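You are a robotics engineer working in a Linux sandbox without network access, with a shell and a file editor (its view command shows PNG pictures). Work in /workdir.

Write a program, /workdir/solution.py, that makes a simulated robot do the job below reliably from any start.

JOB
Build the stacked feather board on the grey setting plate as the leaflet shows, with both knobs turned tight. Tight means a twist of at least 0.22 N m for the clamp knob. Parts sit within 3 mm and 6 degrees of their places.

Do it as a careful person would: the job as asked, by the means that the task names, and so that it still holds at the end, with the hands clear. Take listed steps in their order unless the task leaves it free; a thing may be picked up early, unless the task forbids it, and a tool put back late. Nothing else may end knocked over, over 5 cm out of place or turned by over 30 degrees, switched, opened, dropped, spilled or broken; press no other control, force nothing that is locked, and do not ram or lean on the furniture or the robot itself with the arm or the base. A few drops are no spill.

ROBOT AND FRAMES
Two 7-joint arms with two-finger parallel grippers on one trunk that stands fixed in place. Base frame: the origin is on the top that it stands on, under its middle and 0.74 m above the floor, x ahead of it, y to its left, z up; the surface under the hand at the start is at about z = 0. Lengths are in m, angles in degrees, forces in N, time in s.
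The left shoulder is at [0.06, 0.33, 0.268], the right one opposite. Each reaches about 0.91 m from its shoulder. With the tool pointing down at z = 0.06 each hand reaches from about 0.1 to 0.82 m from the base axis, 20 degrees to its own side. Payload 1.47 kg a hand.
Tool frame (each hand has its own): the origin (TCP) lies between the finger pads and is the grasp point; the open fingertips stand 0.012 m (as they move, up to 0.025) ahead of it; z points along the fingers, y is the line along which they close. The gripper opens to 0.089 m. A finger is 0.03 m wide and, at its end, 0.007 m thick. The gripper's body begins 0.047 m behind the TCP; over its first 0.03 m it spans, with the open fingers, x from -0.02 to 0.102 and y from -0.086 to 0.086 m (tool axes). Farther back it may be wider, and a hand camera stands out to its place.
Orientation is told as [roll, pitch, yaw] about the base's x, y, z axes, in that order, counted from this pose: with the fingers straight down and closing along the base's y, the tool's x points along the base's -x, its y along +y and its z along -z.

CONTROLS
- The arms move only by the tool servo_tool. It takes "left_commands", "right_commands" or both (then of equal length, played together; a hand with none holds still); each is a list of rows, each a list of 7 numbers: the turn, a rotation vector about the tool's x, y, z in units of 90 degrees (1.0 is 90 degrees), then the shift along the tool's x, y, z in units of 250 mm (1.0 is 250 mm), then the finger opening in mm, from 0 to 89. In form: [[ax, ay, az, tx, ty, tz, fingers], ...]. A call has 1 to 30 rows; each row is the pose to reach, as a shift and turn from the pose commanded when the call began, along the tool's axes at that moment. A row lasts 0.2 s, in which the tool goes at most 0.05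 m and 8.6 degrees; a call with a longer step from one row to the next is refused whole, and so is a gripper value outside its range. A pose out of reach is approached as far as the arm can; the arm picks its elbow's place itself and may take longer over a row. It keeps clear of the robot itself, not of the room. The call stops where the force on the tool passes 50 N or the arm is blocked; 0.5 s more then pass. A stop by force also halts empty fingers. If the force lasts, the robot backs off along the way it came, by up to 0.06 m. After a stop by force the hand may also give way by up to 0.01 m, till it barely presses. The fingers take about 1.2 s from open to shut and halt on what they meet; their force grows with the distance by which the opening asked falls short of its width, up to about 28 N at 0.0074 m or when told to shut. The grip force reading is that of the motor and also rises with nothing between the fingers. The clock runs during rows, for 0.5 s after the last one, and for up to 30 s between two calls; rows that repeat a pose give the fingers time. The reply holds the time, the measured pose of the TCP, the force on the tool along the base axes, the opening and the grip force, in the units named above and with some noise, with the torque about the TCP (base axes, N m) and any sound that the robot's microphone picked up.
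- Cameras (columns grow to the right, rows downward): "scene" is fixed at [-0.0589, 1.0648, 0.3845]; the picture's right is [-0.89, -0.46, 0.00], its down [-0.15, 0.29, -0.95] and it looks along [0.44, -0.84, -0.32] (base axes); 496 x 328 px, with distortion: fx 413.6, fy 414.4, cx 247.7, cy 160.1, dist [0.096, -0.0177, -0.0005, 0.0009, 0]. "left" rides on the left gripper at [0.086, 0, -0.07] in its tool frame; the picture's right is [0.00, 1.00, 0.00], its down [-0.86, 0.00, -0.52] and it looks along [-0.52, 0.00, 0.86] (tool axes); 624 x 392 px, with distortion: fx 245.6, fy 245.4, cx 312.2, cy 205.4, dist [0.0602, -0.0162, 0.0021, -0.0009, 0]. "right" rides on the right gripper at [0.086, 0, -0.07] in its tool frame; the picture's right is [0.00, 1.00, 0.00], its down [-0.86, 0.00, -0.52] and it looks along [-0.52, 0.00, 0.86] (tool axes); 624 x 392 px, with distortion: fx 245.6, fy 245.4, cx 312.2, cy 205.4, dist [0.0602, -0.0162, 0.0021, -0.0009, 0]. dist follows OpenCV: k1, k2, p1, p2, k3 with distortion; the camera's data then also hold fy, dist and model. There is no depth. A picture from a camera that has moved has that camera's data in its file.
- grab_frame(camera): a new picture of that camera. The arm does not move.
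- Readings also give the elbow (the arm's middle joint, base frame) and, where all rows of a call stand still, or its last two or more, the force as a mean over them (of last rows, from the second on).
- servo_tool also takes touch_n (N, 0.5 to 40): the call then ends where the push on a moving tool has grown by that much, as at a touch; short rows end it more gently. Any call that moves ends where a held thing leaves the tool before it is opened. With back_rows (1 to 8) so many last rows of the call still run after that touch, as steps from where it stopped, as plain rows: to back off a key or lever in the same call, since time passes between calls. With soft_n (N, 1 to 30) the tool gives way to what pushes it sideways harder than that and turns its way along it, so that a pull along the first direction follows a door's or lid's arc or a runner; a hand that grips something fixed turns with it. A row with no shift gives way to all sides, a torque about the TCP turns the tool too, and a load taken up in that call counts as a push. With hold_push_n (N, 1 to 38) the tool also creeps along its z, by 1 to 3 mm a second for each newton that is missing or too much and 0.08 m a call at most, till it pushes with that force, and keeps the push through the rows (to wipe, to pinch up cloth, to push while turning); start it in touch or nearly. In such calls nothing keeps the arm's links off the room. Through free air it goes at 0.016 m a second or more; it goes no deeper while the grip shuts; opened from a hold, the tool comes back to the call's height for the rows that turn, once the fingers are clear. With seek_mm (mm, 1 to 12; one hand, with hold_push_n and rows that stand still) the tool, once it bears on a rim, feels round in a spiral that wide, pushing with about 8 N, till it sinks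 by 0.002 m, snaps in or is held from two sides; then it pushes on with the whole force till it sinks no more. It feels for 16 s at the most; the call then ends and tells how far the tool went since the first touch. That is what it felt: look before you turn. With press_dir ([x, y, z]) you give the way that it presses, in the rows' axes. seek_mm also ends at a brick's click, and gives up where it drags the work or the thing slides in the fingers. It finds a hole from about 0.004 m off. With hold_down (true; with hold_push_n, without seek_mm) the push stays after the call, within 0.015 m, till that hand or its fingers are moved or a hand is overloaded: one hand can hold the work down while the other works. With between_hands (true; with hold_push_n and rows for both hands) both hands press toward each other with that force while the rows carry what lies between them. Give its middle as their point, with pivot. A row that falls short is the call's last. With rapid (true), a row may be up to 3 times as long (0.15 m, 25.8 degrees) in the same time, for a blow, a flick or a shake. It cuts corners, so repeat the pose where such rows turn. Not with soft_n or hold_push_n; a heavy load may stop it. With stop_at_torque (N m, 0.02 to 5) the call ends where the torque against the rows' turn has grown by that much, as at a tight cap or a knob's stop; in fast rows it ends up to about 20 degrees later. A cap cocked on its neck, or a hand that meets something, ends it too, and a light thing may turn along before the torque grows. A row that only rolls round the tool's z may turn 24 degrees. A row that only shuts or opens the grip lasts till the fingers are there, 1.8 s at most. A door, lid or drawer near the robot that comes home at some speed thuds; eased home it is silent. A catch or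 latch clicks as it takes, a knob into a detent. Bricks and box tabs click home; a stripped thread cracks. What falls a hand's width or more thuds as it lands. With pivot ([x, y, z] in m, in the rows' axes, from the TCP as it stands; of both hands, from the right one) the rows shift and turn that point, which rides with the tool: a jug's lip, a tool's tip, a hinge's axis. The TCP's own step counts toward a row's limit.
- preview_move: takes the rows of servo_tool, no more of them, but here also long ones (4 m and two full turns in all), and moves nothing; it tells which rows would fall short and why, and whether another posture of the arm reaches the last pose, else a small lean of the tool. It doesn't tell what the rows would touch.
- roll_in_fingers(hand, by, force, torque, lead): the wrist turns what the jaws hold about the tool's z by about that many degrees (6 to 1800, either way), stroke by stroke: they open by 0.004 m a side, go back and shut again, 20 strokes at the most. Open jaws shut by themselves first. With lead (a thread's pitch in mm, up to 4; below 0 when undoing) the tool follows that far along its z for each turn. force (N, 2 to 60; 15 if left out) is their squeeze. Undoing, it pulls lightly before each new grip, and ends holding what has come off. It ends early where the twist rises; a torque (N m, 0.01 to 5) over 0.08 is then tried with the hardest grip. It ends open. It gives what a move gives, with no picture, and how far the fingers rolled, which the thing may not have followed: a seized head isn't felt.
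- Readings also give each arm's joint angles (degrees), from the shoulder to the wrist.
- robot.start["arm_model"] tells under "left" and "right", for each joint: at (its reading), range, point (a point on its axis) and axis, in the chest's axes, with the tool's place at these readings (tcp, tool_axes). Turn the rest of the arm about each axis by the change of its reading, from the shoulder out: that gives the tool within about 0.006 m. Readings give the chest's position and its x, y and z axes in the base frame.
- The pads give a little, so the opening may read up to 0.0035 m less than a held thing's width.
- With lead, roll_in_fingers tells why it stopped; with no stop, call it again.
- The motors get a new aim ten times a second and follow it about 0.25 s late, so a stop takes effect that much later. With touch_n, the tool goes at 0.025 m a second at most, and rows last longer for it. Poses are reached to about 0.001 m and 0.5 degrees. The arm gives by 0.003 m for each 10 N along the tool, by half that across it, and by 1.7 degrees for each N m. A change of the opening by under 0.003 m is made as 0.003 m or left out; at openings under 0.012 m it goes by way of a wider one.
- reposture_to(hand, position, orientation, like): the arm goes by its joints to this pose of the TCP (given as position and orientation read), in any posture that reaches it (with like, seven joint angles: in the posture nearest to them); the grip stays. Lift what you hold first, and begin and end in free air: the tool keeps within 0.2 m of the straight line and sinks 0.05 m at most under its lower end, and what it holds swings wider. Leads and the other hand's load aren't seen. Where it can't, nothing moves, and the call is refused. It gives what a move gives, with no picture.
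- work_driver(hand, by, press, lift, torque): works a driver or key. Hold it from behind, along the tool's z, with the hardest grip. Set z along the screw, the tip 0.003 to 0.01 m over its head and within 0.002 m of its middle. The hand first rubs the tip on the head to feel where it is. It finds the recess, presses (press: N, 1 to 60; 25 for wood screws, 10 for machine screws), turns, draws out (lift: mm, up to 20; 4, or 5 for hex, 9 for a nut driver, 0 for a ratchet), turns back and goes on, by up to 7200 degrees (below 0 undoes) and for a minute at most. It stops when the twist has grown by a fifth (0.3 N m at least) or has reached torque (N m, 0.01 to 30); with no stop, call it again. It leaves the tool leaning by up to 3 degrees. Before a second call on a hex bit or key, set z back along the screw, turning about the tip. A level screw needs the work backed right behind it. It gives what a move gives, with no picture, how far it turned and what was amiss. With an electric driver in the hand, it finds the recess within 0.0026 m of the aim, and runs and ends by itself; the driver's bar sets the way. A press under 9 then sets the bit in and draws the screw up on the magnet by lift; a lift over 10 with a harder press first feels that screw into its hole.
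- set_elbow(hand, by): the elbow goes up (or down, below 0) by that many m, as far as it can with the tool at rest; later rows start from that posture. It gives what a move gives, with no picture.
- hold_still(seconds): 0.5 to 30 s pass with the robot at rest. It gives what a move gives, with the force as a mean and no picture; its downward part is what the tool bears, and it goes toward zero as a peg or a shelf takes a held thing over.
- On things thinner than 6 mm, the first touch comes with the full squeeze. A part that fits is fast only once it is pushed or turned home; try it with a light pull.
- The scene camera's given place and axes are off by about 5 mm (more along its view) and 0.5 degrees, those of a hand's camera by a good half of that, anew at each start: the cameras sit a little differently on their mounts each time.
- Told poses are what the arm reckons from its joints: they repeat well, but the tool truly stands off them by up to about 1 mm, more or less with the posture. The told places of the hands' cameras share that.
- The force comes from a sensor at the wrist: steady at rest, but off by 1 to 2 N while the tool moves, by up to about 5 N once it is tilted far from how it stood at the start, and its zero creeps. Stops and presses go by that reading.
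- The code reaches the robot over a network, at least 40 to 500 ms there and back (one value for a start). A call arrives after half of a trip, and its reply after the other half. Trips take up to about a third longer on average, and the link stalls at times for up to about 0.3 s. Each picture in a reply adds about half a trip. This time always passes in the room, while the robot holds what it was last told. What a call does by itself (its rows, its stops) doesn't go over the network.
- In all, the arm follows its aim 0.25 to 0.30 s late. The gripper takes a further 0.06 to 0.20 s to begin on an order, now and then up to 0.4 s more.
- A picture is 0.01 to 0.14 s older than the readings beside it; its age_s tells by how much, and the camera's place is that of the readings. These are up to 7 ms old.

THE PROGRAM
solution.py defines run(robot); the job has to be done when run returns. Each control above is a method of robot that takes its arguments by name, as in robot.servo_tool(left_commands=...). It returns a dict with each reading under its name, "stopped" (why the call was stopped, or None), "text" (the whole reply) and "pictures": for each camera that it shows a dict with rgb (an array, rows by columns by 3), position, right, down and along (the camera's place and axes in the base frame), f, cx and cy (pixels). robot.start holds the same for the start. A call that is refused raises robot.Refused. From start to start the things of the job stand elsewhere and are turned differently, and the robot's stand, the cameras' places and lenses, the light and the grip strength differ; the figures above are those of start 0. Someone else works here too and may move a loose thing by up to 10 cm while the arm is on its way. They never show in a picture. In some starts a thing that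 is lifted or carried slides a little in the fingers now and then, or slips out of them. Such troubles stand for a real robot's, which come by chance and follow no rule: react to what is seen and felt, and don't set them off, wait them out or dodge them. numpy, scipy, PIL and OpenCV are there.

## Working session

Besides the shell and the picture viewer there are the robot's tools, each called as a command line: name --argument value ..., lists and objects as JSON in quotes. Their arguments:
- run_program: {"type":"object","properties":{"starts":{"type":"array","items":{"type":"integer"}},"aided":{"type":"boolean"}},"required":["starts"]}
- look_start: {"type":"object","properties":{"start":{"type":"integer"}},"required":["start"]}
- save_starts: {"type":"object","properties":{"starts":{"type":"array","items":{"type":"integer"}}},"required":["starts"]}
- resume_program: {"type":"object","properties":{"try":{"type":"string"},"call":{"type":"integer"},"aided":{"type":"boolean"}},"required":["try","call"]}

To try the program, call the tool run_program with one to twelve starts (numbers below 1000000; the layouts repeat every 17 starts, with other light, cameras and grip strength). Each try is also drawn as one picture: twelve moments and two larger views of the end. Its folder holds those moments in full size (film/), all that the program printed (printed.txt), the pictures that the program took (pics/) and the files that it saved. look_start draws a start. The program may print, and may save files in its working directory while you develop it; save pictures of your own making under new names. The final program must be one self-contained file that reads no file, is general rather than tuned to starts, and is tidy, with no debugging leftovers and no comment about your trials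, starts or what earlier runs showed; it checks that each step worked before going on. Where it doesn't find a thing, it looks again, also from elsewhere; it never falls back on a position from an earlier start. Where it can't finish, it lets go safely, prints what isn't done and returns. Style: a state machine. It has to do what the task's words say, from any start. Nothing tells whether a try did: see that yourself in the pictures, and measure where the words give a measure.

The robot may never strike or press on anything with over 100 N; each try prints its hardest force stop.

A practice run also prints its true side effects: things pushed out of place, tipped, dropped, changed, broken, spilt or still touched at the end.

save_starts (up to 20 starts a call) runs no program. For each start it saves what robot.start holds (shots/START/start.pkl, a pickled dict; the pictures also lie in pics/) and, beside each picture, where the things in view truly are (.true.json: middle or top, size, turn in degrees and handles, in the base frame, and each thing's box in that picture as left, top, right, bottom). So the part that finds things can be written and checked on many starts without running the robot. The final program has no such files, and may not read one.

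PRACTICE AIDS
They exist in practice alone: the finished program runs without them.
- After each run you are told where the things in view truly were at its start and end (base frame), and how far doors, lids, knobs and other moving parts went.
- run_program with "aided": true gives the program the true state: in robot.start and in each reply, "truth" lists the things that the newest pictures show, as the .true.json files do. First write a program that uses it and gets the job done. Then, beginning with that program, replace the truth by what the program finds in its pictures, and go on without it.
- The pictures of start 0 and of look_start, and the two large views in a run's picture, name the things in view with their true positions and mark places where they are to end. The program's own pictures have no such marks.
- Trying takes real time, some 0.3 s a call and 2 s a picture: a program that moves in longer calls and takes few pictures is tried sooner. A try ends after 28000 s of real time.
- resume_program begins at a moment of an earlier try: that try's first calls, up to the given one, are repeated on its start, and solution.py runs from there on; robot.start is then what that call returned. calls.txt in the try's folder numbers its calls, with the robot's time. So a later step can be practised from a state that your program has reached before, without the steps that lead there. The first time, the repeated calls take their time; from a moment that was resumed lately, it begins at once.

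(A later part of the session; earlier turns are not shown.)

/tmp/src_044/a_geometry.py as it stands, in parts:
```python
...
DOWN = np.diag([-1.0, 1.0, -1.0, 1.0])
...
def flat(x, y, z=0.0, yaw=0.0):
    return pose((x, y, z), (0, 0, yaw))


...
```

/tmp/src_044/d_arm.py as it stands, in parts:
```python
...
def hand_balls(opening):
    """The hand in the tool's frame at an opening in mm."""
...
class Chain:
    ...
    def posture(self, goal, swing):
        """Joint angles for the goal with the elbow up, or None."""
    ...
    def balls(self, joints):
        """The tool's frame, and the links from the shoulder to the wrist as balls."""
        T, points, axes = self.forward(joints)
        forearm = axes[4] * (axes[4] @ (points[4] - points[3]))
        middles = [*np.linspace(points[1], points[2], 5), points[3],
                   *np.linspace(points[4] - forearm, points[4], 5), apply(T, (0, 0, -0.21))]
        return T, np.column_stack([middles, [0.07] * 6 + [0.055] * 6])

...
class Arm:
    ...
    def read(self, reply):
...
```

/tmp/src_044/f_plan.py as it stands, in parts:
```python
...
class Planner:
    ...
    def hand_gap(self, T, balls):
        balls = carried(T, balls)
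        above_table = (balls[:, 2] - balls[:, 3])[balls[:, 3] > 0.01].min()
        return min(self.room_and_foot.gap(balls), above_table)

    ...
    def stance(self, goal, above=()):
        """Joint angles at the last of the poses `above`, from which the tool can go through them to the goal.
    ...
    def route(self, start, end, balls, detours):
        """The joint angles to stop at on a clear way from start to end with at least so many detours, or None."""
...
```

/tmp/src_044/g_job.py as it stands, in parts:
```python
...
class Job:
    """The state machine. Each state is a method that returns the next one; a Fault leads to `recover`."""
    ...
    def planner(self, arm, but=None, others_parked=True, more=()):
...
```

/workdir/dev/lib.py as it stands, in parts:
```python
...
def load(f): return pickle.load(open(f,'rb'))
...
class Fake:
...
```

View /workdir/runs/044_start86/film.png

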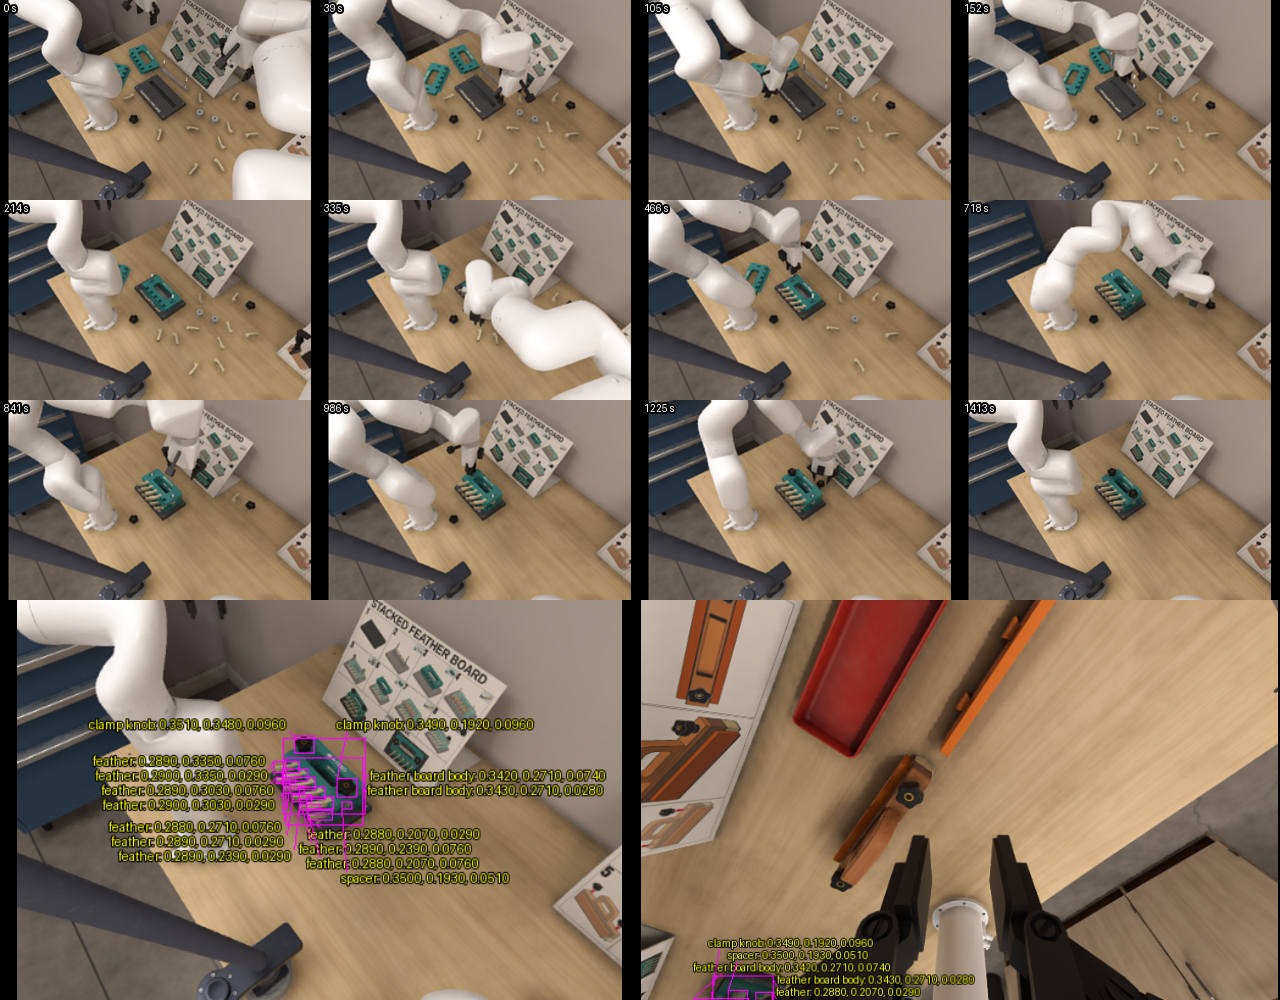

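run_program --starts '[95,96,97,98,99,100,101,102,103,104,105,106]'

```text
start 95: the program ran to its end; ended at 1184 s after 705 calls; force stops 0; side effects: none; picture: runs/045_start95/film.png
truly, at the start (base frame, m): mitre bar middle [0.447, 0.592, 0.045], turned -88.0 degrees; feather board body middle [0.154, 0.808, 0.01], turned -101.0 degrees; feather middle [0.372, 0.345, 0.008], turned -22.0 degrees; feather middle [0.147, 0.598, 0.008], turned -100.0 degrees; feather middle [0.44, 0.289, 0.008], turned -116.0 degrees; feather middle [0.305, 0.222, 0.008], turned -23.0 degrees; feather middle [0.164, 0.483, 0.008], turned -155.0 degrees; feather board body middle [0.39, 0.837, 0.01], turned -105.0 degrees; feather middle [0.142, 0.267, 0.008], turned 178.0 degrees; feather middle [0.441, 0.113, 0.008], turned -108.0 degrees; feather middle [0.536, 0.175, 0.008], turned 78.0 degrees; feather middle [0.35, 0.095, 0.008], turned 175.0 degrees; feather middle [0.254, 0.356, 0.008], turned -103.0 degrees; spacer middle [0.222, 0.508, 0.014], turned 93.0 degrees; spacer middle [0.492, 0.644, 0.014], turned 178.0 degrees; clamp knob middle [0.482, 0.415, 0.013], turned 88.0 degrees
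truly, at the end (base frame, m): mitre bar middle [0.35, 0.57, 0.053], turned 90.0 degrees; feather board body middle [0.342, 0.569, 0.074], turned -90.0 degrees; feather middle [0.289, 0.538, 0.029], turned -91.0 degrees; feather middle [0.289, 0.634, 0.029], turned -91.0 degrees; feather middle [0.289, 0.602, 0.029], turned -91.0 degrees; feather middle [0.289, 0.506, 0.029], turned -91.0 degrees; feather middle [0.289, 0.537, 0.076], turned -91.0 degrees; feather board body middle [0.343, 0.569, 0.028], turned -90.0 degrees; feather middle [0.288, 0.505, 0.076], turned -91.0 degrees; feather middle [0.29, 0.57, 0.029], turned -92.0 degrees; feather middle [0.289, 0.633, 0.076], turned -91.0 degrees; feather middle [0.289, 0.601, 0.076], turned -91.0 degrees; feather middle [0.289, 0.569, 0.076], turned -91.0 degrees; spacer middle [0.35, 0.648, 0.051], turned 80.0 degrees; clamp knob middle [0.35, 0.492, 0.096], turned 58.0 degrees; clamp knob middle [0.351, 0.648, 0.096], turned 56.0 degrees
line_up: the feather has slid in the fingers
take: the feather is out of reach this way
check: the knob is not in its seat
The feather board is built.

start 96: the program ran to its end; ended at 1316 s after 769 calls; force stops 0; side effects: none; picture: runs/045_start96/film.png
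truly, at the start (base frame, m): mitre bar middle [0.456, 0.042, 0.045], turned -100.0 degrees; feather board body middle [0.261, 0.302, 0.01], turned 170.0 degrees; feather middle [0.115, 0.007, 0.008], turned 128.0 degrees; feather middle [0.392, -0.193, 0.008], turned -89.0 degrees; feather middle [0.226, 0.1, 0.008], turned -15.0 degrees; feather middle [0.359, -0.075, 0.008], turned 80.0 degrees; feather middle [0.346, -0.304, 0.008], turned -64.0 degrees; feather board body middle [0.514, 0.393, 0.01], turned -152.0 degrees; feather middle [0.209, -0.263, 0.008], turned 74.0 degrees; feather middle [0.275, -0.178, 0.008], turned 15.0 degrees; feather middle [0.569, -0.354, 0.008], turned -176.0 degrees; feather middle [0.505, -0.279, 0.008], turned -145.0 degrees; feather middle [0.241, -0.398, 0.008], turned -99.0 degrees; spacer middle [0.22, -0.027, 0.014], turned 91.0 degrees; clamp knob middle [0.346, -0.374, 0.013], turned -52.0 degrees; clamp knob middle [0.438, -0.127, 0.013], turned -142.0 degrees
truly, at the end (base frame, m): mitre bar middle [0.35, 0.07, 0.053], turned -90.0 degrees; feather board body middle [0.343, 0.07, 0.028], turned -90.0 degrees; feather middle [0.289, 0.006, 0.076], turned -90.0 degrees; feather middle [0.289, 0.071, 0.029], turned -91.0 degrees; feather middle [0.29, 0.134, 0.076], turned -90.0 degrees; feather middle [0.289, 0.007, 0.029], turned -91.0 degrees; feather middle [0.289, 0.039, 0.029], turned -91.0 degrees; feather board body middle [0.343, 0.07, 0.074], turned -90.0 degrees; feather middle [0.29, 0.07, 0.076], turned -91.0 degrees; feather middle [0.29, 0.101, 0.076], turned -90.0 degrees; feather middle [0.289, 0.103, 0.029], turned -91.0 degrees; feather middle [0.29, 0.135, 0.029], turned -91.0 degrees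; feather middle [0.289, 0.038, 0.076], turned -91.0 degrees; spacer middle [0.35, -0.008, 0.051], turned -4.0 degrees; clamp knob middle [0.351, -0.008, 0.096], turned -16.0 degrees; clamp knob middle [0.349, 0.147, 0.096], turned -155.0 degrees
take: the feather has been moved
enter: the feather has slid in the fingers
line_up: the feather has slid in the fingers
take: the left hand was stopped (stopped in row 7 (left hand): the held thing left the tool; the commanded pose is now the measured one)
The feather board is built.

start 97: the program ran to its end; ended at 1402 s after 708 calls; force stops 0; side effects: none; picture: runs/045_start97/film.png
truly, at the start (base frame, m): mitre bar middle [0.392, 0.235, 0.045], turned -87.0 degrees; feather board body middle [0.213, 0.482, 0.01], turned -124.0 degrees; feather middle [0.074, 0.071, 0.008], turned 48.0 degrees; feather middle [0.376, -0.024, 0.008], turned 151.0 degrees; feather middle [0.125, -0.1, 0.008], turned -119.0 degrees; feather middle [0.23, -0.07, 0.008], turned 122.0 degrees; feather middle [0.179, -0.223, 0.008], turned 104.0 degrees; feather board body middle [0.401, 0.504, 0.01], turned -102.0 degrees; feather middle [0.403, -0.132, 0.008], turned 57.0 degrees; feather middle [0.269, 0.053, 0.008], turned 138.0 degrees; feather middle [0.607, -0.052, 0.008], turned 103.0 degrees; feather middle [0.479, -0.063, 0.008], turned -153.0 degrees; feather middle [0.307, -0.14, 0.008], turned -139.0 degrees; spacer middle [0.178, 0.237, 0.014], turned -163.0 degrees; spacer middle [0.364, 0.045, 0.014], turned 46.0 degrees; clamp knob middle [0.455, 0.208, 0.013], turned -155.0 degrees
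truly, at the end (base frame, m): mitre bar middle [0.3, 0.22, 0.053], turned 90.0 degrees; feather board body middle [0.292, 0.219, 0.074], turned -90.0 degrees; feather middle [0.239, 0.187, 0.076], turned -91.0 degrees; feather middle [0.239, 0.283, 0.076], turned -91.0 degrees; feather middle [0.24, 0.251, 0.029], turned -91.0 degrees; feather middle [0.24, 0.155, 0.029], turned -92.0 degrees; feather middle [0.239, 0.155, 0.076], turned -91.0 degrees; feather board body middle [0.293, 0.219, 0.028], turned -90.0 degrees; feather middle [0.24, 0.187, 0.029], turned -91.0 degrees; feather middle [0.239, 0.251, 0.076], turned -91.0 degrees; feather middle [0.239, 0.219, 0.076], turned -91.0 degrees; feather middle [0.24, 0.219, 0.029], turned -91.0 degrees; feather middle [0.239, 0.283, 0.029], turned -92.0 degrees; spacer middle [0.3, 0.141, 0.051], turned -98.0 degrees; clamp knob middle [0.299, 0.142, 0.096], turned 172.0 degrees; clamp knob middle [0.301, 0.297, 0.096], turned -49.0 degrees
take: the left hand was stopped (stopped in row 4 (left hand): the held thing left the tool; the commanded pose is now the measured one)
approach: the right arm could not bring the feather to its place
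approach: the right arm could not bring the feather to its place
take: the feather is out of reach this way
The feather board is built.

start 98: the program ran to its end; ended at 1370 s after 687 calls; force stops 0; side effects: none; picture: runs/045_start98/film.png
truly, at the start (base frame, m): mitre bar middle [0.423, 0.236, 0.045], turned -102.0 degrees; feather board body middle [0.125, 0.485, 0.01], turned 10.0 degrees; feather middle [0.108, 0.152, 0.008], turned -64.0 degrees; feather middle [0.175, -0.22, 0.008], turned 75.0 degrees; feather middle [0.171, -0.02, 0.008], turned -107.0 degrees; feather middle [0.355, 0.058, 0.008], turned 122.0 degrees; feather middle [0.437, -0.247, 0.008], turned -105.0 degrees; feather board body middle [0.378, 0.496, 0.01], turned 178.0 degrees; feather middle [0.13, 0.051, 0.008], turned -42.0 degrees; feather middle [0.19, 0.213, 0.008], turned -125.0 degrees; feather middle [0.26, -0.035, 0.008], turned -4.0 degrees; feather middle [0.373, -0.149, 0.008], turned -115.0 degrees; feather middle [0.259, -0.218, 0.008], turned 57.0 degrees; spacer middle [0.428, 0.089, 0.014], turned -159.0 degrees; spacer middle [0.326, -0.006, 0.014], turned -128.0 degrees; clamp knob middle [0.338, -0.083, 0.013], turned -85.0 degrees
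truly, at the end (base frame, m): mitre bar middle [0.3, 0.22, 0.053], turned -90.0 degrees; feather board body middle [0.293, 0.22, 0.074], turned -90.0 degrees; feather middle [0.239, 0.22, 0.076], turned -91.0 degrees; feather middle [0.239, 0.156, 0.076], turned -91.0 degrees; feather middle [0.239, 0.284, 0.029], turned -91.0 degrees; feather middle [0.24, 0.252, 0.076], turned -92.0 degrees; feather middle [0.239, 0.187, 0.029], turned -91.0 degrees; feather board body middle [0.293, 0.22, 0.028], turned -90.0 degrees; feather middle [0.24, 0.219, 0.029], turned -91.0 degrees; feather middle [0.24, 0.284, 0.076], turned -91.0 degrees; feather middle [0.24, 0.155, 0.029], turned -90.0 degrees; feather middle [0.239, 0.251, 0.029], turned -90.0 degrees; feather middle [0.239, 0.188, 0.076], turned -91.0 degrees; spacer middle [0.3, 0.142, 0.051], turned -129.0 degrees; clamp knob middle [0.3, 0.297, 0.096], turned -92.0 degrees; clamp knob middle [0.299, 0.143, 0.096], turned 168.0 degrees
approach: the right arm has no clear route
take: the feather has been moved
approach: the right arm could not bring the feather to its place
line_up: the feather has slid in the fingers
approach: the right arm could not bring the feather to its place
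The feather board is built.

start 99: the program ran to its end; ended at 1584 s after 788 calls; force stops 0; side effects: none; picture: runs/045_start99/film.png
truly, at the start (base frame, m): mitre bar middle [0.436, 0.295, 0.045], turned -93.0 degrees; feather board body middle [0.198, 0.519, 0.01], turned -65.0 degrees; feather middle [0.246, -0.092, 0.008], turned 5.0 degrees; feather middle [0.175, 0.228, 0.008], turned 9.0 degrees; feather middle [0.282, 0.03, 0.008], turned 170.0 degrees; feather middle [0.47, -0.003, 0.008], turned -69.0 degrees; feather board body middle [0.453, 0.563, 0.01], turned -87.0 degrees; feather middle [0.492, 0.116, 0.008], turned 84.0 degrees; feather middle [0.404, 0.003, 0.008], turned -12.0 degrees; feather middle [0.353, 0.079, 0.008], turned -161.0 degrees; spacer middle [0.369, -0.184, 0.014], turned 57.0 degrees; spacer middle [0.572, -0.073, 0.014], turned -154.0 degrees; clamp knob middle [0.492, 0.348, 0.013], turned 173.0 degrees; clamp knob middle [0.436, -0.195, 0.013], turned -24.0 degrees; feather board leaflet middle [0.647, 0.233, 0.133], turned -91.0 degrees; handle knob middle [0.33, -0.373, 0.076], turned -90.0 degrees
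truly, at the end (base frame, m): mitre bar middle [0.35, 0.27, 0.053], turned 90.0 degrees; feather board body middle [0.344, 0.27, 0.075], turned -90.0 degrees; feather middle [0.29, 0.334, 0.076], turned -91.0 degrees; feather middle [0.29, 0.271, 0.076], turned -91.0 degrees; feather middle [0.289, 0.206, 0.029], turned -91.0 degrees; feather middle [0.312, 0.127, 0.008], turned 54.0 degrees; feather middle [0.29, 0.302, 0.029], turned -91.0 degrees; feather board body middle [0.343, 0.27, 0.028], turned -90.0 degrees; feather middle [0.29, 0.238, 0.076], turned -91.0 degrees; feather middle [0.29, 0.27, 0.029], turned -91.0 degrees; feather middle [0.29, 0.302, 0.076], turned -91.0 degrees; feather middle [0.29, 0.238, 0.029], turned -91.0 degrees; feather middle [0.29, 0.334, 0.029], turned -91.0 degrees; spacer middle [0.35, 0.348, 0.051], turned 115.0 degrees; clamp knob middle [0.492, 0.348, 0.013], turned 173.0 degrees; clamp knob middle [0.436, -0.195, 0.013], turned -24.0 degrees
line_up: the feather has slid in the fingers
lower: the feather has slid in the fingers
carry: the left arm was stopped (stopped (left hand): the held thing left the tool; the commanded pose is now the measured one)
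No feather is to be found.
Not done: feather, knob, knob

start 100: the program ran to its end; ended at 1475 s after 911 calls; force stops 0; side effects: none; picture: runs/045_start100/film.png
truly, at the start (base frame, m): mitre bar middle [0.442, 0.211, 0.045], turned -96.0 degrees; feather board body middle [0.236, 0.507, 0.01], turned -146.0 degrees; feather middle [0.272, 0.043, 0.008], turned 16.0 degrees; feather middle [0.395, -0.238, 0.008], turned 22.0 degrees; feather middle [0.278, -0.063, 0.008], turned 143.0 degrees; feather middle [0.486, 0.032, 0.008], turned 102.0 degrees; feather middle [0.24, -0.166, 0.008], turned -116.0 degrees; feather board body middle [0.45, 0.438, 0.01], turned -104.0 degrees; feather middle [0.446, -0.15, 0.008], turned -54.0 degrees; feather middle [0.349, 0.008, 0.008], turned 117.0 degrees; feather middle [0.198, 0.191, 0.008], turned 142.0 degrees; feather middle [0.601, -0.072, 0.008], turned 116.0 degrees; feather middle [0.245, -0.265, 0.008], turned 25.0 degrees; spacer middle [0.499, 0.097, 0.014], turned 68.0 degrees; spacer middle [0.181, 0.292, 0.014], turned 149.0 degrees; clamp knob middle [0.455, -0.054, 0.013], turned -52.0 degrees
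truly, at the end (base frame, m): mitre bar middle [0.35, 0.22, 0.053], turned 90.0 degrees; feather board body middle [0.342, 0.22, 0.074], turned -90.0 degrees; feather middle [0.289, 0.284, 0.029], turned -90.0 degrees; feather middle [0.289, 0.156, 0.029], turned -91.0 degrees; feather middle [0.289, 0.188, 0.029], turned -91.0 degrees; feather middle [0.289, 0.284, 0.076], turned -91.0 degrees; feather middle [0.288, 0.156, 0.076], turned -91.0 degrees; feather board body middle [0.343, 0.22, 0.028], turned -90.0 degrees; feather middle [0.289, 0.22, 0.029], turned -91.0 degrees; feather middle [0.289, 0.252, 0.029], turned -91.0 degrees; feather middle [0.289, 0.188, 0.076], turned -91.0 degrees; feather middle [0.289, 0.252, 0.076], turned -91.0 degrees; feather middle [0.289, 0.221, 0.076], turned -91.0 degrees; spacer middle [0.35, 0.142, 0.051], turned 99.0 degrees; clamp knob middle [0.351, 0.297, 0.096], turned -51.0 degrees; clamp knob middle [0.35, 0.143, 0.096], turned 94.0 degrees
take: the feather has been moved
lower: the feather has slid in the fingers
enter: the feather has slid in the fingers
lower: the feather has slid in the fingers
approach: the right arm has no clear route
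enter: the feather has slid in the fingers
enter: the feather has slid in the fingers
approach: the right arm has no clear route
approach: the left arm has no clear route
approach: the right arm has no clear route
approach: the right arm has no clear route
approach: the right arm has no clear route
approach: the right arm has no clear route
line_up: the feather has slid in the fingers
The feather board is built.

start 101: the program ran to its end; ended at 1081 s after 657 calls; force stops 0; side effects: none; picture: runs/045_start101/film.png
truly, at the start (base frame, m): mitre bar middle [0.453, 0.276, 0.045], turned -89.0 degrees; feather board body middle [0.147, 0.568, 0.01], turned -99.0 degrees; feather middle [0.296, 0.089, 0.008], turned 148.0 degrees; feather middle [0.191, 0.357, 0.008], turned 44.0 degrees; feather middle [0.45, 0.051, 0.008], turned 134.0 degrees; feather middle [0.408, -0.052, 0.008], turned 55.0 degrees; feather board body middle [0.335, 0.535, 0.01], turned 59.0 degrees; feather middle [0.5, 0.338, 0.008], turned 178.0 degrees; feather middle [0.217, 0.038, 0.008], turned -162.0 degrees; feather middle [0.21, 0.233, 0.008], turned 96.0 degrees; feather middle [0.511, -0.041, 0.008], turned 3.0 degrees; spacer middle [0.391, -0.223, 0.014], turned -133.0 degrees; spacer middle [0.303, -0.08, 0.014], turned 7.0 degrees; clamp knob middle [0.331, 0.017, 0.013], turned 111.0 degrees; clamp knob middle [0.408, 0.13, 0.013], turned 103.0 degrees; feather board leaflet middle [0.644, 0.27, 0.133], turned -90.0 degrees
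truly, at the end (base frame, m): mitre bar middle [0.35, 0.271, 0.053], turned -90.0 degrees; feather board body middle [0.342, 0.27, 0.028], turned -90.0 degrees; feather middle [0.289, 0.27, 0.029], turned -90.0 degrees; feather middle [0.288, 0.302, 0.076], turned -90.0 degrees; feather middle [0.289, 0.206, 0.029], turned -90.0 degrees; feather middle [0.289, 0.238, 0.029], turned -91.0 degrees; feather middle [0.288, 0.302, 0.029], turned -90.0 degrees; feather board body middle [0.342, 0.27, 0.074], turned -90.0 degrees; feather middle [0.288, 0.238, 0.076], turned -90.0 degrees; feather middle [0.288, 0.334, 0.076], turned -90.0 degrees; feather middle [0.288, 0.27, 0.076], turned -90.0 degrees; feather middle [0.288, 0.334, 0.029], turned -90.0 degrees; feather middle [0.288, 0.206, 0.076], turned -90.0 degrees; spacer middle [0.35, 0.192, 0.051], turned -68.0 degrees; spacer middle [0.35, 0.348, 0.051], turned 67.0 degrees; clamp knob middle [0.35, 0.349, 0.096], turned 129.0 degrees
line_up: the spacer has slid in the fingers
The feather board is built.

start 102: the program ran to its end; ended at 5 s after 2 calls; force stops 0; side effects: none; picture: runs/045_start102/film.png
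truly, at the start (base frame, m): mitre bar middle [0.441, 0.225, 0.045], turned -91.0 degrees; feather board body middle [0.232, 0.51, 0.01], turned -99.0 degrees; feather middle [0.392, -0.022, 0.008], turned 152.0 degrees; feather middle [0.503, 0.154, 0.008], turned -108.0 degrees; feather middle [0.339, 0.053, 0.008], turned -179.0 degrees; feather middle [0.188, 0.163, 0.008], turned -107.0 degrees; feather board body middle [0.433, 0.463, 0.01], turned 103.0 degrees; feather middle [0.417, 0.066, 0.008], turned -73.0 degrees; feather middle [0.187, 0.038, 0.008], turned 179.0 degrees; feather middle [0.27, -0.006, 0.008], turned 37.0 degrees; feather middle [0.498, -0.102, 0.008], turned 166.0 degrees; spacer middle [0.224, 0.242, 0.014], turned -171.0 degrees; spacer middle [0.488, 0.292, 0.014], turned -143.0 degrees; clamp knob middle [0.324, -0.211, 0.013], turned 79.0 degrees; clamp knob middle [0.614, -0.189, 0.013], turned 53.0 degrees; feather board leaflet middle [0.644, 0.22, 0.133], turned -90.0 degrees
truly, at the end (base frame, m): mitre bar middle [0.441, 0.225, 0.045], turned -91.0 degrees; feather board body middle [0.232, 0.51, 0.01], turned -99.0 degrees; feather middle [0.392, -0.022, 0.008], turned 152.0 degrees; feather middle [0.503, 0.154, 0.008], turned -108.0 degrees; feather middle [0.339, 0.053, 0.008], turned -179.0 degrees; feather middle [0.137, -0.213, 0.008], turned 116.0 degrees; feather middle [0.188, 0.163, 0.008], turned -107.0 degrees; feather board body middle [0.433, 0.463, 0.01], turned 103.0 degrees; feather middle [0.055, -0.098, 0.008], turned 60.0 degrees; feather middle [0.417, 0.066, 0.008], turned -73.0 degrees; feather middle [0.187, 0.038, 0.008], turned 179.0 degrees; feather middle [0.27, -0.006, 0.008], turned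 37.0 degrees; feather middle [0.498, -0.102, 0.008], turned 166.0 degrees; spacer middle [0.224, 0.242, 0.014], turned -171.0 degrees; spacer middle [0.488, 0.292, 0.014], turned -143.0 degrees; clamp knob middle [0.324, -0.211, 0.013], turned 79.0 degrees
seek_plate: the setting plate is not in sight
Not done: mitre bar, body, feather, feather, feather, feather, feather, spacer, spacer, body, feather, feather, feather, feather, feather, knob, knob

start 103: the program ran to its end; ended at 1624 s after 843 calls; force stops 0; side effects: none; picture: runs/045_start103/film.png
truly, at the start (base frame, m): mitre bar middle [0.463, 0.31, 0.045], turned -85.0 degrees; feather board body middle [0.219, 0.496, 0.01], turned 37.0 degrees; feather middle [0.522, -0.13, 0.008], turned 85.0 degrees; feather middle [0.211, 0.354, 0.008], turned -71.0 degrees; feather middle [0.343, 0.042, 0.008], turned 68.0 degrees; feather middle [0.473, -0.05, 0.008], turned 174.0 degrees; feather middle [0.224, -0.09, 0.008], turned -52.0 degrees; feather board body middle [0.415, 0.524, 0.01], turned -99.0 degrees; feather middle [0.317, -0.139, 0.008], turned 16.0 degrees; feather middle [0.482, 0.139, 0.008], turned 166.0 degrees; feather middle [0.207, 0.106, 0.008], turned -25.0 degrees; feather middle [0.619, 0.044, 0.008], turned 129.0 degrees; feather middle [0.389, -0.079, 0.008], turned -178.0 degrees; spacer middle [0.446, 0.013, 0.014], turned 41.0 degrees; spacer middle [0.417, 0.078, 0.014], turned 53.0 degrees; clamp knob middle [0.161, 0.233, 0.013], turned -126.0 degrees
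truly, at the end (base frame, m): mitre bar middle [0.35, 0.271, 0.053], turned -90.0 degrees; feather board body middle [0.341, 0.271, 0.075], turned -90.0 degrees; feather middle [0.29, 0.206, 0.029], turned -91.0 degrees; feather middle [0.128, 0.362, 0.008], turned 80.0 degrees; feather middle [0.29, 0.238, 0.029], turned -91.0 degrees; feather middle [0.289, 0.334, 0.029], turned -91.0 degrees; feather middle [0.287, 0.271, 0.076], turned -91.0 degrees; feather board body middle [0.343, 0.27, 0.028], turned -90.0 degrees; feather middle [0.289, 0.27, 0.029], turned -91.0 degrees; feather middle [0.287, 0.303, 0.076], turned -91.0 degrees; feather middle [0.289, 0.302, 0.029], turned -91.0 degrees; feather middle [0.287, 0.239, 0.076], turned -90.0 degrees; feather middle [0.288, 0.335, 0.076], turned -91.0 degrees; spacer middle [0.35, 0.348, 0.051], turned 69.0 degrees; clamp knob middle [0.161, 0.233, 0.013], turned -126.0 degrees; clamp knob middle [0.633, -0.033, 0.013], turned -12.0 degrees
take: the feather has been moved
approach: the left arm has no clear route
take: the feather is out of reach this way
take: the left hand was stopped (stopped in row 5 (left hand): the held thing left the tool; the commanded pose is now the measured one)
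approach: the left arm has no clear route
take: the feather is out of reach this way
take: the feather is out of reach this way
take: the left hand was stopped (stopped in row 2 (left hand): the held thing left the tool; the commanded pose is now the measured one)
line_up: the feather has slid in the fingers
line_up: the feather has slid in the fingers
line_up: the body has slid in the fingers
carry: the left arm was stopped (stopped (left hand): the held thing left the tool; the commanded pose is now the measured one)
No feather is to be found.
Not done: feather, knob, knob

start 104: the program ran to its end; ended at 1202 s after 667 calls; force stops 0; side effects: none; picture: runs/045_start104/film.png
truly, at the start (base frame, m): mitre bar middle [0.437, 0.291, 0.045], turned -98.0 degrees; feather board body middle [0.139, 0.506, 0.01], turned -137.0 degrees; feather middle [0.499, 0.304, 0.008], turned -15.0 degrees; feather middle [0.213, 0.204, 0.008], turned -1.0 degrees; feather middle [0.356, 0.14, 0.008], turned -177.0 degrees; feather middle [0.559, -0.008, 0.008], turned -59.0 degrees; feather middle [0.203, -0.09, 0.008], turned -37.0 degrees; feather board body middle [0.386, 0.674, 0.01], turned -87.0 degrees; feather middle [0.527, -0.076, 0.008], turned -96.0 degrees; feather middle [0.368, 0.221, 0.008], turned 95.0 degrees; feather middle [0.07, 0.189, 0.008], turned -80.0 degrees; feather middle [0.489, 0.132, 0.008], turned -62.0 degrees; feather middle [0.422, 0.06, 0.008], turned -43.0 degrees; spacer middle [0.333, 0.002, 0.014], turned 91.0 degrees; spacer middle [0.589, 0.12, 0.014], turned -65.0 degrees; clamp knob middle [0.279, 0.112, 0.013], turned 19.0 degrees
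truly, at the end (base frame, m): mitre bar middle [0.35, 0.37, 0.053], turned -90.0 degrees; feather board body middle [0.342, 0.371, 0.074], turned -90.0 degrees; feather middle [0.289, 0.306, 0.029], turned -91.0 degrees; feather middle [0.289, 0.307, 0.076], turned -91.0 degrees; feather middle [0.289, 0.434, 0.029], turned -91.0 degrees; feather middle [0.289, 0.37, 0.029], turned -91.0 degrees; feather middle [0.289, 0.402, 0.076], turned -90.0 degrees; feather board body middle [0.343, 0.37, 0.028], turned -90.0 degrees; feather middle [0.289, 0.339, 0.076], turned -90.0 degrees; feather middle [0.289, 0.338, 0.029], turned -91.0 degrees; feather middle [0.289, 0.371, 0.076], turned -91.0 degrees; feather middle [0.289, 0.402, 0.029], turned -91.0 degrees; feather middle [0.289, 0.434, 0.076], turned -90.0 degrees; spacer middle [0.35, 0.292, 0.051], turned -33.0 degrees; clamp knob middle [0.351, 0.449, 0.096], turned 60.0 degrees; clamp knob middle [0.35, 0.291, 0.096], turned -83.0 degrees
take: the feather has been moved
The feather board is built.

start 105: the program ran to its end; ended at 1145 s after 627 calls; force stops 0; side effects: none; picture: runs/045_start105/film.png
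truly, at the start (base frame, m): mitre bar middle [0.448, 0.202, 0.045], turned -93.0 degrees; feather board body middle [0.229, 0.396, 0.01], turned 20.0 degrees; feather middle [0.507, 0.173, 0.008], turned 152.0 degrees; feather middle [0.108, -0.044, 0.008], turned -121.0 degrees; feather middle [0.255, -0.304, 0.008], turned 135.0 degrees; feather middle [0.259, -0.105, 0.008], turned -162.0 degrees; feather middle [0.614, -0.114, 0.008], turned -49.0 degrees; feather board body middle [0.418, 0.431, 0.01], turned -92.0 degrees; feather middle [0.51, -0.255, 0.008], turned 16.0 degrees; feather middle [0.342, -0.031, 0.008], turned 31.0 degrees; feather middle [0.169, 0.234, 0.008], turned -84.0 degrees; feather middle [0.22, -0.006, 0.008], turned 143.0 degrees; feather middle [0.44, 0.043, 0.008], turned 104.0 degrees; spacer middle [0.5, 0.005, 0.014], turned 172.0 degrees; spacer middle [0.635, -0.05, 0.014], turned 173.0 degrees; clamp knob middle [0.429, -0.203, 0.013], turned 131.0 degrees
truly, at the end (base frame, m): mitre bar middle [0.35, 0.171, 0.053], turned -90.0 degrees; feather board body middle [0.342, 0.17, 0.074], turned -90.0 degrees; feather middle [0.288, 0.202, 0.076], turned -91.0 degrees; feather middle [0.289, 0.234, 0.029], turned -91.0 degrees; feather middle [0.288, 0.106, 0.076], turned -90.0 degrees; feather middle [0.289, 0.202, 0.029], turned -91.0 degrees; feather middle [0.288, 0.17, 0.029], turned -91.0 degrees; feather board body middle [0.342, 0.17, 0.028], turned -90.0 degrees; feather middle [0.289, 0.138, 0.076], turned -90.0 degrees; feather middle [0.288, 0.106, 0.029], turned -90.0 degrees; feather middle [0.289, 0.138, 0.029], turned -91.0 degrees; feather middle [0.288, 0.234, 0.076], turned -91.0 degrees; feather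 middle [0.288, 0.17, 0.076], turned -91.0 degrees; spacer middle [0.35, 0.249, 0.051], turned 173.0 degrees; spacer middle [0.35, 0.092, 0.051], turned 114.0 degrees; clamp knob middle [0.349, 0.093, 0.096], turned 127.0 degrees
The feather board is built.

start 106: the program ran to its end; ended at 1301 s after 632 calls; force stops 0; side effects: none; picture: runs/045_start106/film.png
truly, at the start (base frame, m): mitre bar middle [0.438, 0.093, 0.045], turned -88.0 degrees; feather board body middle [0.207, 0.284, 0.01], turned 89.0 degrees; feather middle [0.492, -0.024, 0.008], turned -2.0 degrees; feather middle [0.102, -0.17, 0.008], turned -18.0 degrees; feather middle [0.222, 0.058, 0.008], turned -162.0 degrees; feather middle [0.237, -0.123, 0.008], turned -57.0 degrees; feather middle [0.211, -0.205, 0.008], turned 53.0 degrees; feather board body middle [0.38, 0.386, 0.01], turned 67.0 degrees; feather middle [0.497, 0.087, 0.008], turned 171.0 degrees; feather middle [0.292, -0.36, 0.008], turned -10.0 degrees; feather middle [0.427, -0.349, 0.008], turned -103.0 degrees; feather middle [0.296, -0.216, 0.008], turned -126.0 degrees; feather middle [0.327, -0.113, 0.008], turned -106.0 degrees; spacer middle [0.545, -0.306, 0.014], turned -4.0 degrees; spacer middle [0.362, -0.221, 0.014], turned 114.0 degrees; clamp knob middle [0.461, -0.112, 0.013], turned 70.0 degrees
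truly, at the end (base frame, m): mitre bar middle [0.35, 0.12, 0.053], turned -90.0 degrees; feather board body middle [0.342, 0.12, 0.074], turned -91.0 degrees; feather middle [0.289, 0.088, 0.029], turned -91.0 degrees; feather middle [0.287, 0.056, 0.076], turned -90.0 degrees; feather middle [0.289, 0.056, 0.029], turned -91.0 degrees; feather middle [0.289, 0.12, 0.029], turned -91.0 degrees; feather middle [0.288, 0.152, 0.076], turned -90.0 degrees; feather board body middle [0.343, 0.12, 0.028], turned -90.0 degrees; feather middle [0.288, 0.184, 0.076], turned -90.0 degrees; feather middle [0.287, 0.088, 0.076], turned -90.0 degrees; feather middle [0.288, 0.12, 0.076], turned -90.0 degrees; feather middle [0.289, 0.184, 0.029], turned -91.0 degrees; feather middle [0.289, 0.152, 0.029], turned -91.0 degrees; spacer middle [0.35, 0.042, 0.051], turned 55.0 degrees; spacer middle [0.35, 0.198, 0.051], turned 144.0 degrees; clamp knob middle [0.351, 0.199, 0.096], turned 56.0 degrees
The feather board is built.
```

```bash
cd /workdir && cat runs/045_start102/calls.txt; ls runs/045_start102 runs/045_start102/pics; ls shots | tr '\n' ' '
```

```text
1 2.4 s reposture_to
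2 4.8 s reposture_to
runs/045_start102:
calls.txt
film
film.png
pics
printed.txt
solution.py

runs/045_start102/pics:
000_left.json
000_left.png
000_right.json
000_right.png
000_scene.json
000_scene.png
0 1 10 11 12 13 14 15 16 2 3 4 5 6 7 8 9 
```

save_starts --starts '[102]'

```text
shots/102: start.pkl, pics/000_scene.true.json, pics/000_right.true.json, pics/000_left.true.json
```

View /workdir/runs/045_start102/film.png

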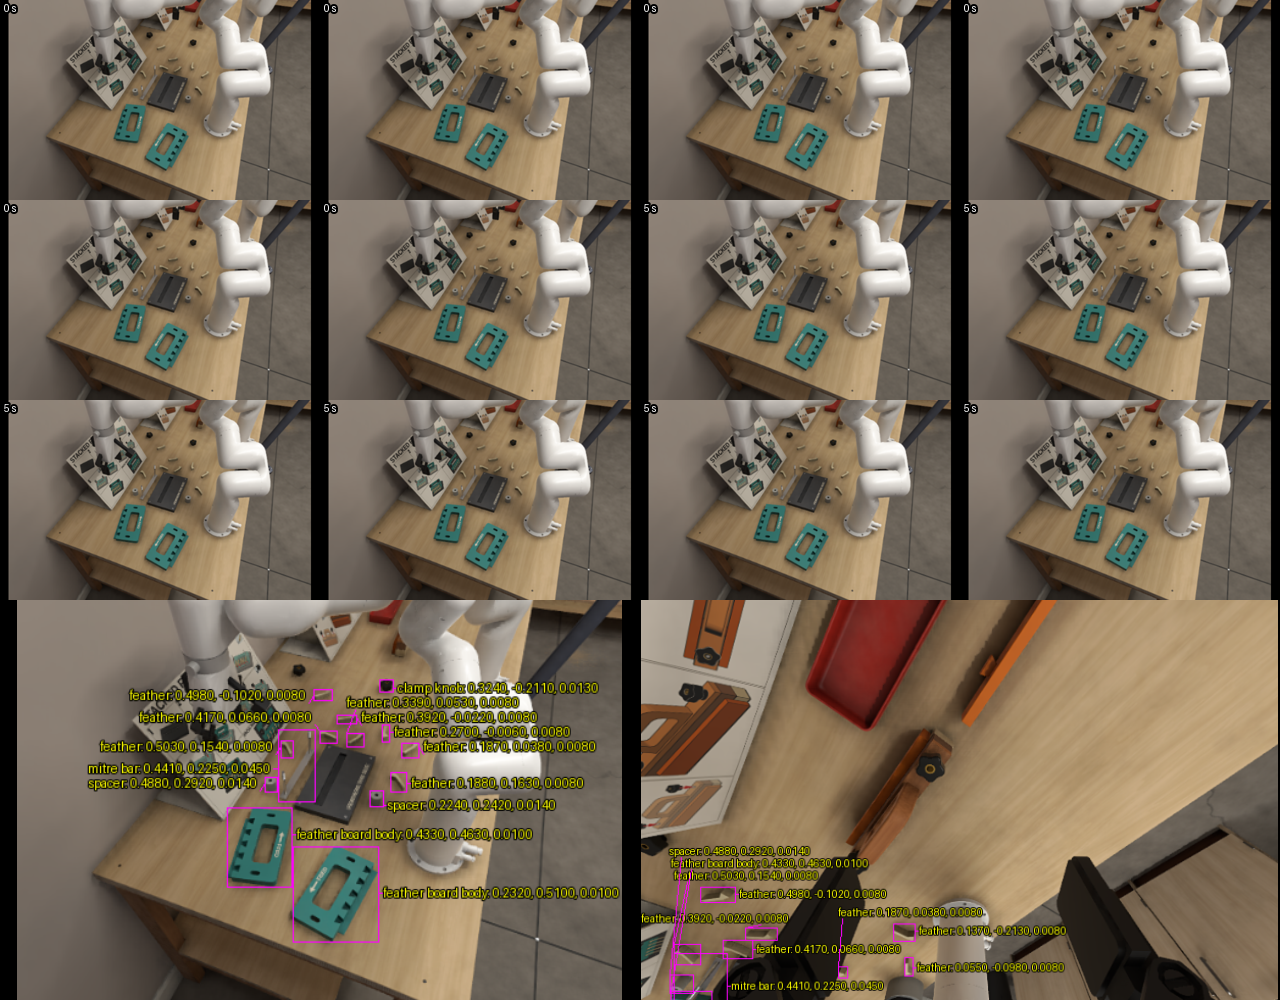

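```bash
cd /workdir && cat > /tmp/t1.py <<'EOF'
exec(open('/workdir/dev/lib.py').read())
s=load('/workdir/shots/102/start.pkl')
print(s['left_position'], s['left_orientation'], s['left_joint angles'], s['right_position'], s['right_joint angles'])
j=Job(Fake(s)); L,R=j.arms
goal = flat(*R.chain.base, 0.3, -52) @ flat(0.42, 0, 0, 180) @ DOWN
R.joints=R.chain.posture(goal,0)
for arm,y,yaw in ((L,0.17,0),(L,0.5,0),(L,0.3,90)):
    goal=flat(0.3,y,0.26,yaw)@DOWN
    p=j.planner(arm); print(p.hand_gap(goal,hand_balls(89)), p.stance(goal))
    end=p.stance(goal)[0]
    p=j.planner(arm,None,False)
    def gap(q):
        T,l=arm.chain.balls(q); return round(p.hand_gap(T,hand_balls(89)),3), round(p.room.gap(l),3)
    print([gap(q) for q in np.linspace(arm.joints,end,8)])
    for d in range(3): print(d,p.route(arm.joints,end,hand_balls(89),d))
for k in range(17):
    s=load(f'/workdir/shots/{k}/start.pkl'); print(k,s['left_position'], s['left_joint angles'], s['right_position'], s['right_joint angles'])
EOF
OMP_NUM_THREADS=1 python /tmp/t1.py
```

```text
[0.5296, 0.3729, 0.2518] [0.0, -0.1, 0.1] [67.0, 64.6, -109.2, 108.4, 59.6, 98.4, 132.0] [0.3874, -0.0562, 0.2813] [36.2, -9.9, 3.4, 118.7, 0.6, 71.2, -140.6]
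0.1354776895473719 (array([  33.692,  -37.706,   -0.001,  144.61 ,   -0.002,   73.107, -146.316]), np.False_)
[(np.float64(-0.0), np.float64(0.098)), (np.float64(-0.03), np.float64(0.081)), (np.float64(-0.038), np.float64(0.016)), (np.float64(-0.026), np.float64(-0.009)), (np.float64(-0.02), np.float64(0.009)), (np.float64(0.039), np.float64(0.068)), (np.float64(0.083), np.float64(0.098)), (np.float64(0.135), np.float64(0.098))]
0 None
1 None
2 None
0.14269814109958703 (array([-35.313, -36.407,  -0.001, 143.811,  -0.002,  72.607, 144.679]), np.False_)
[(np.float64(-0.0), np.float64(0.098)), (np.float64(-0.027), np.float64(0.081)), (np.float64(-0.018), np.float64(0.019)), (np.float64(-0.007), np.float64(0.016)), (np.float64(0.002), np.float64(0.047)), (np.float64(0.041), np.float64(0.098)), (np.float64(0.091), np.float64(0.098)), (np.float64(0.143), np.float64(0.098))]
0 None
1 None
2 None
0.08737497747747608 (array([  7.123, -48.601,   0.001, 150.477,  -0.002,  78.135, -82.884]), np.False_)
[(np.float64(-0.0), np.float64(0.098)), (np.float64(-0.031), np.float64(0.08)), (np.float64(-0.032), np.float64(0.015)), (np.float64(-0.006), np.float64(-0.004)), (np.float64(0.007), np.float64(0.026)), (np.float64(0.011), np.float64(0.089)), (np.float64(0.088), np.float64(0.098)), (np.float64(0.087), np.float64(0.098))]
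0 None
1 None
2 None
0 [0.4043, 0.2255, 0.2801] [81.4, -40.1, -49.5, 129.0, -29.8, 81.0, -135.2] [0.4552, -0.0838, 0.2678] [26.3, -2.1, 5.5, 112.7, 0.2, 69.5, -148.3]
1 [0.3684, 0.5246, 0.3336] [-48.6, -22.8, 13.2, 121.3, 5.2, 81.0, 142.9] [0.4582, 0.0639, 0.2407] [41.1, 17.0, 4.2, 93.2, -1.3, 69.8, -134.4]
2 [0.3787, 0.4273, 0.3086] [-37.5, -29.9, 16.1, 130.3, 8.1, 78.8, 154.8] [0.3888, 0.0478, 0.349] [45.0, 4.5, 4.2, 91.7, -0.3, 83.6, -130.8]
3 [0.4264, 0.1807, 0.2603] [73.5, -22.5, -44.9, 126.9, -16.7, 70.3, -143.3] [0.4161, -0.2034, 0.3213] [90.7, -38.9, -51.8, 119.5, -29.6, 87.4, -132.5]
4 [0.3904, 0.0368, 0.3237] [32.5, -7.5, 8.4, 109.4, 1.2, 78.0, -139.3] [0.4457, -0.4603, 0.297] [-63.5, -18.5, 39.0, 119.8, 11.9, 75.0, 150.9]
5 [0.4512, 0.4674, 0.3177] [-30.5, -12.8, 9.9, 115.5, 2.3, 77.1, 158.6] [0.3855, 0.0664, 0.2985] [45.7, 6.6, 5.3, 97.4, -0.7, 75.9, -128.9]
6 [0.3866, 0.2542, 0.3057] [80.4, -48.0, -46.1, 128.4, -32.5, 89.2, -134.0] [0.3824, -0.0849, 0.326] [45.6, -14.4, -7.4, 115.7, -1.8, 78.8, -141.0]
7 [0.3858, 0.062, 0.3194] [36.1, -11.3, 2.9, 114.0, 0.8, 77.1, -141.3] [0.2766, -0.6667, 0.2555] [-91.2, -16.7, 30.7, 127.1, 9.1, 67.7, 114.9]
8 [0.463, -0.0177, 0.3313] [25.9, 11.1, 17.1, 86.9, -3.5, 82.4, -137.0] [0.4044, -0.4034, 0.2733] [-59.8, -32.7, 38.7, 132.3, 20.5, 75.3, 148.8]
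9 [0.3727, 0.521, 0.3394] [-59.7, -23.9, 22.5, 119.9, 9.1, 82.4, 139.8] [0.4629, 0.0096, 0.326] [30.3, 9.7, 11.0, 89.2, -1.9, 81.3, -138.5]
10 [0.0684, 0.7305, 0.3493] [-86.9, -15.1, -1.6, 112.7, -0.4, 82.3, 91.6] [0.4612, 0.036, 0.2685] [35.1, 13.0, 8.2, 94.2, -1.9, 72.9, -136.4]
11 [0.3907, -0.0278, 0.3156] [11.5, 1.9, 36.5, 100.7, -1.2, 77.8, -131.8] [0.4312, -0.4736, 0.255] [-73.4, -22.0, 46.1, 127.1, 16.7, 69.4, 144.3]
12 [0.4111, 0.2126, 0.3209] [83.9, -37.0, -48.3, 121.2, -26.8, 85.9, -135.9] [0.3827, -0.0818, 0.2998] [44.8, -14.0, -6.5, 119.6, -1.7, 74.3, -141.0]
13 [0.4289, 0.1724, 0.3079] [39.6, -15.6, -14.4, 119.4, -3.9, 75.9, -153.4] [0.4311, -0.1685, 0.2867] [85.7, -25.7, -52.3, 121.4, -20.8, 75.9, -138.3]
14 [0.4268, 0.4783, 0.2466] [-73.4, -22.1, 45.7, 128.8, 16.9, 67.9, 143.7] [0.4908, 0.0666, 0.2766] [36.8, 22.1, 7.5, 80.2, -2.9, 77.8, -135.6]
15 [0.3766, 0.1078, 0.3028] [59.4, -19.4, -20.8, 122.8, -7.0, 75.4, -138.5] [0.3788, -0.2654, 0.3492] [73.7, -44.5, -40.1, 122.8, -27.0, 93.7, -139.0]
16 [0.44, 0.3839, 0.25] [-57.2, -24.5, 42.9, 130.4, 17.6, 69.0, 156.6] [0.5333, 0.0224, 0.2604] [22.2, 24.1, 18.8, 81.2, -7.8, 76.0, -138.5]
```

```bash
cd /workdir && ls runs/045_start99/pics | grep png | tail -90 | tr '\n' ' '; echo; awk '{print $1,$2,$4}' runs/045_start99/calls.txt | sed -n '575,640p' | tr '\n' ';'; cat dev/strip.py
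```

```text
650_left.png 652_left.png 655_left.png 657_left.png 659_left.png 662_left.png 666_left.png 668_left.png 672_right.png 674_right.png 676_right.png 678_right.png 681_right.png 683_right.png 686_right.png 688_right.png 690_right.png 693_right.png 695_right.png 697_right.png 699_right.png 702_right.png 704_right.png 706_right.png 708_right.png 710_right.png 712_right.png 714_right.png 717_left.png 720_left.png 722_left.png 724_left.png 726_left.png 728_left.png 730_left.png 732_left.png 734_left.png 736_left.png 738_left.png 740_left.png 742_left.png 744_left.png 746_left.png 749_left.png 751_left.png 753_left.png 755_left.png 757_left.png 759_left.png 761_left.png 763_left.png 765_left.png 767_left.png 769_left.png 771_left.png 773_left.png 775_left.png 777_left.png 780_left.png 782_left.png 784_left.png 786_left.png 788_left.png 790_left.png 793_left.png 795_left.png 797_left.png 800_left.png 803_left.png 805_left.png 809_right.png 811_right.png 813_right.png 816_right.png 819_right.png 821_right.png 824_right.png 826_right.png 828_right.png 830_right.png 832_right.png 834_right.png 836_right.png 839_right.png 841_right.png 843_right.png 845_right.png 847_right.png 850_right.png 852_right.png 
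575 1075.1 grab_frame;576 1078.6 reposture_to;577 1078.8 grab_frame;578 1085.8 reposture_to;579 1086.1 grab_frame;580 1089.6 reposture_to;581 1089.9 grab_frame;582 1093.4 reposture_to;583 1093.7 grab_frame;584 1100.8 reposture_to;585 1101.1 grab_frame;586 1104.5 reposture_to;587 1104.8 grab_frame;588 1108.3 reposture_to;589 1108.6 grab_frame;590 1115.6 reposture_to;591 1115.9 grab_frame;592 1119.4 reposture_to;593 1119.6 grab_frame;594 1123.1 reposture_to;595 1123.4 grab_frame;596 1127.8 reposture_to;597 1131.2 reposture_to;598 1131.5 grab_frame;599 1134.9 reposture_to;600 1135.2 grab_frame;601 1138.6 reposture_to;602 1138.9 grab_frame;603 1143.3 reposture_to;604 1146.7 reposture_to;605 1146.9 grab_frame;606 1149.2 reposture_to;607 1151.6 reposture_to;608 1151.8 grab_frame;609 1155.3 reposture_to;610 1155.6 grab_frame;611 1160.0 reposture_to;612 1163.0 reposture_to;613 1165.2 reposture_to;614 1165.4 grab_frame;615 1168.8 reposture_to;616 1169.1 grab_frame;617 1172.5 reposture_to;618 1172.8 grab_frame;619 1179.7 reposture_to;620 1179.9 grab_frame;621 1183.0 reposture_to;622 1186.0 reposture_to;623 1186.2 grab_frame;624 1189.8 reposture_to;625 1190.0 grab_frame;626 1194.7 reposture_to;627 1198.0 reposture_to;628 1198.3 grab_frame;629 1201.8 reposture_to;630 1202.0 grab_frame;631 1205.4 reposture_to;632 1205.7 grab_frame;633 1212.7 reposture_to;634 1213.0 grab_frame;635 1216.5 reposture_to;636 1216.7 grab_frame;637 1220.2 reposture_to;638 1220.5 grab_frame;639 1227.7 reposture_to;640 1227.9 grab_frame;import sys,cv2,numpy as np,glob
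run=sys.argv[1]; n=int(sys.argv[2]); k=float(sys.argv[3])
ims=[]
for c in sys.argv[4:]:
    f=glob.glob(f'/workdir/runs/{run}/pics/{int(c):03d}_*.png')[0]
    im=cv2.imread(f)[::-1,::-1]; im=np.ascontiguousarray(cv2.resize((255*(im/255)**0.8).astype(np.uint8),None,fx=k,fy=k,interpolation=cv2.INTER_AREA if k<1 else cv2.INTER_CUBIC))
    cv2.putText(im,f.split('/')[-1][:-4],(5,15),0,0.5,(255,255,255)); ims.append(im)
while len(ims)%n: ims.append(ims[0]*0)
cv2.imwrite('/workdir/v/a.png',np.vstack([np.hstack(ims[i:i+n]) for i in range(0,len(ims),n)]))
```

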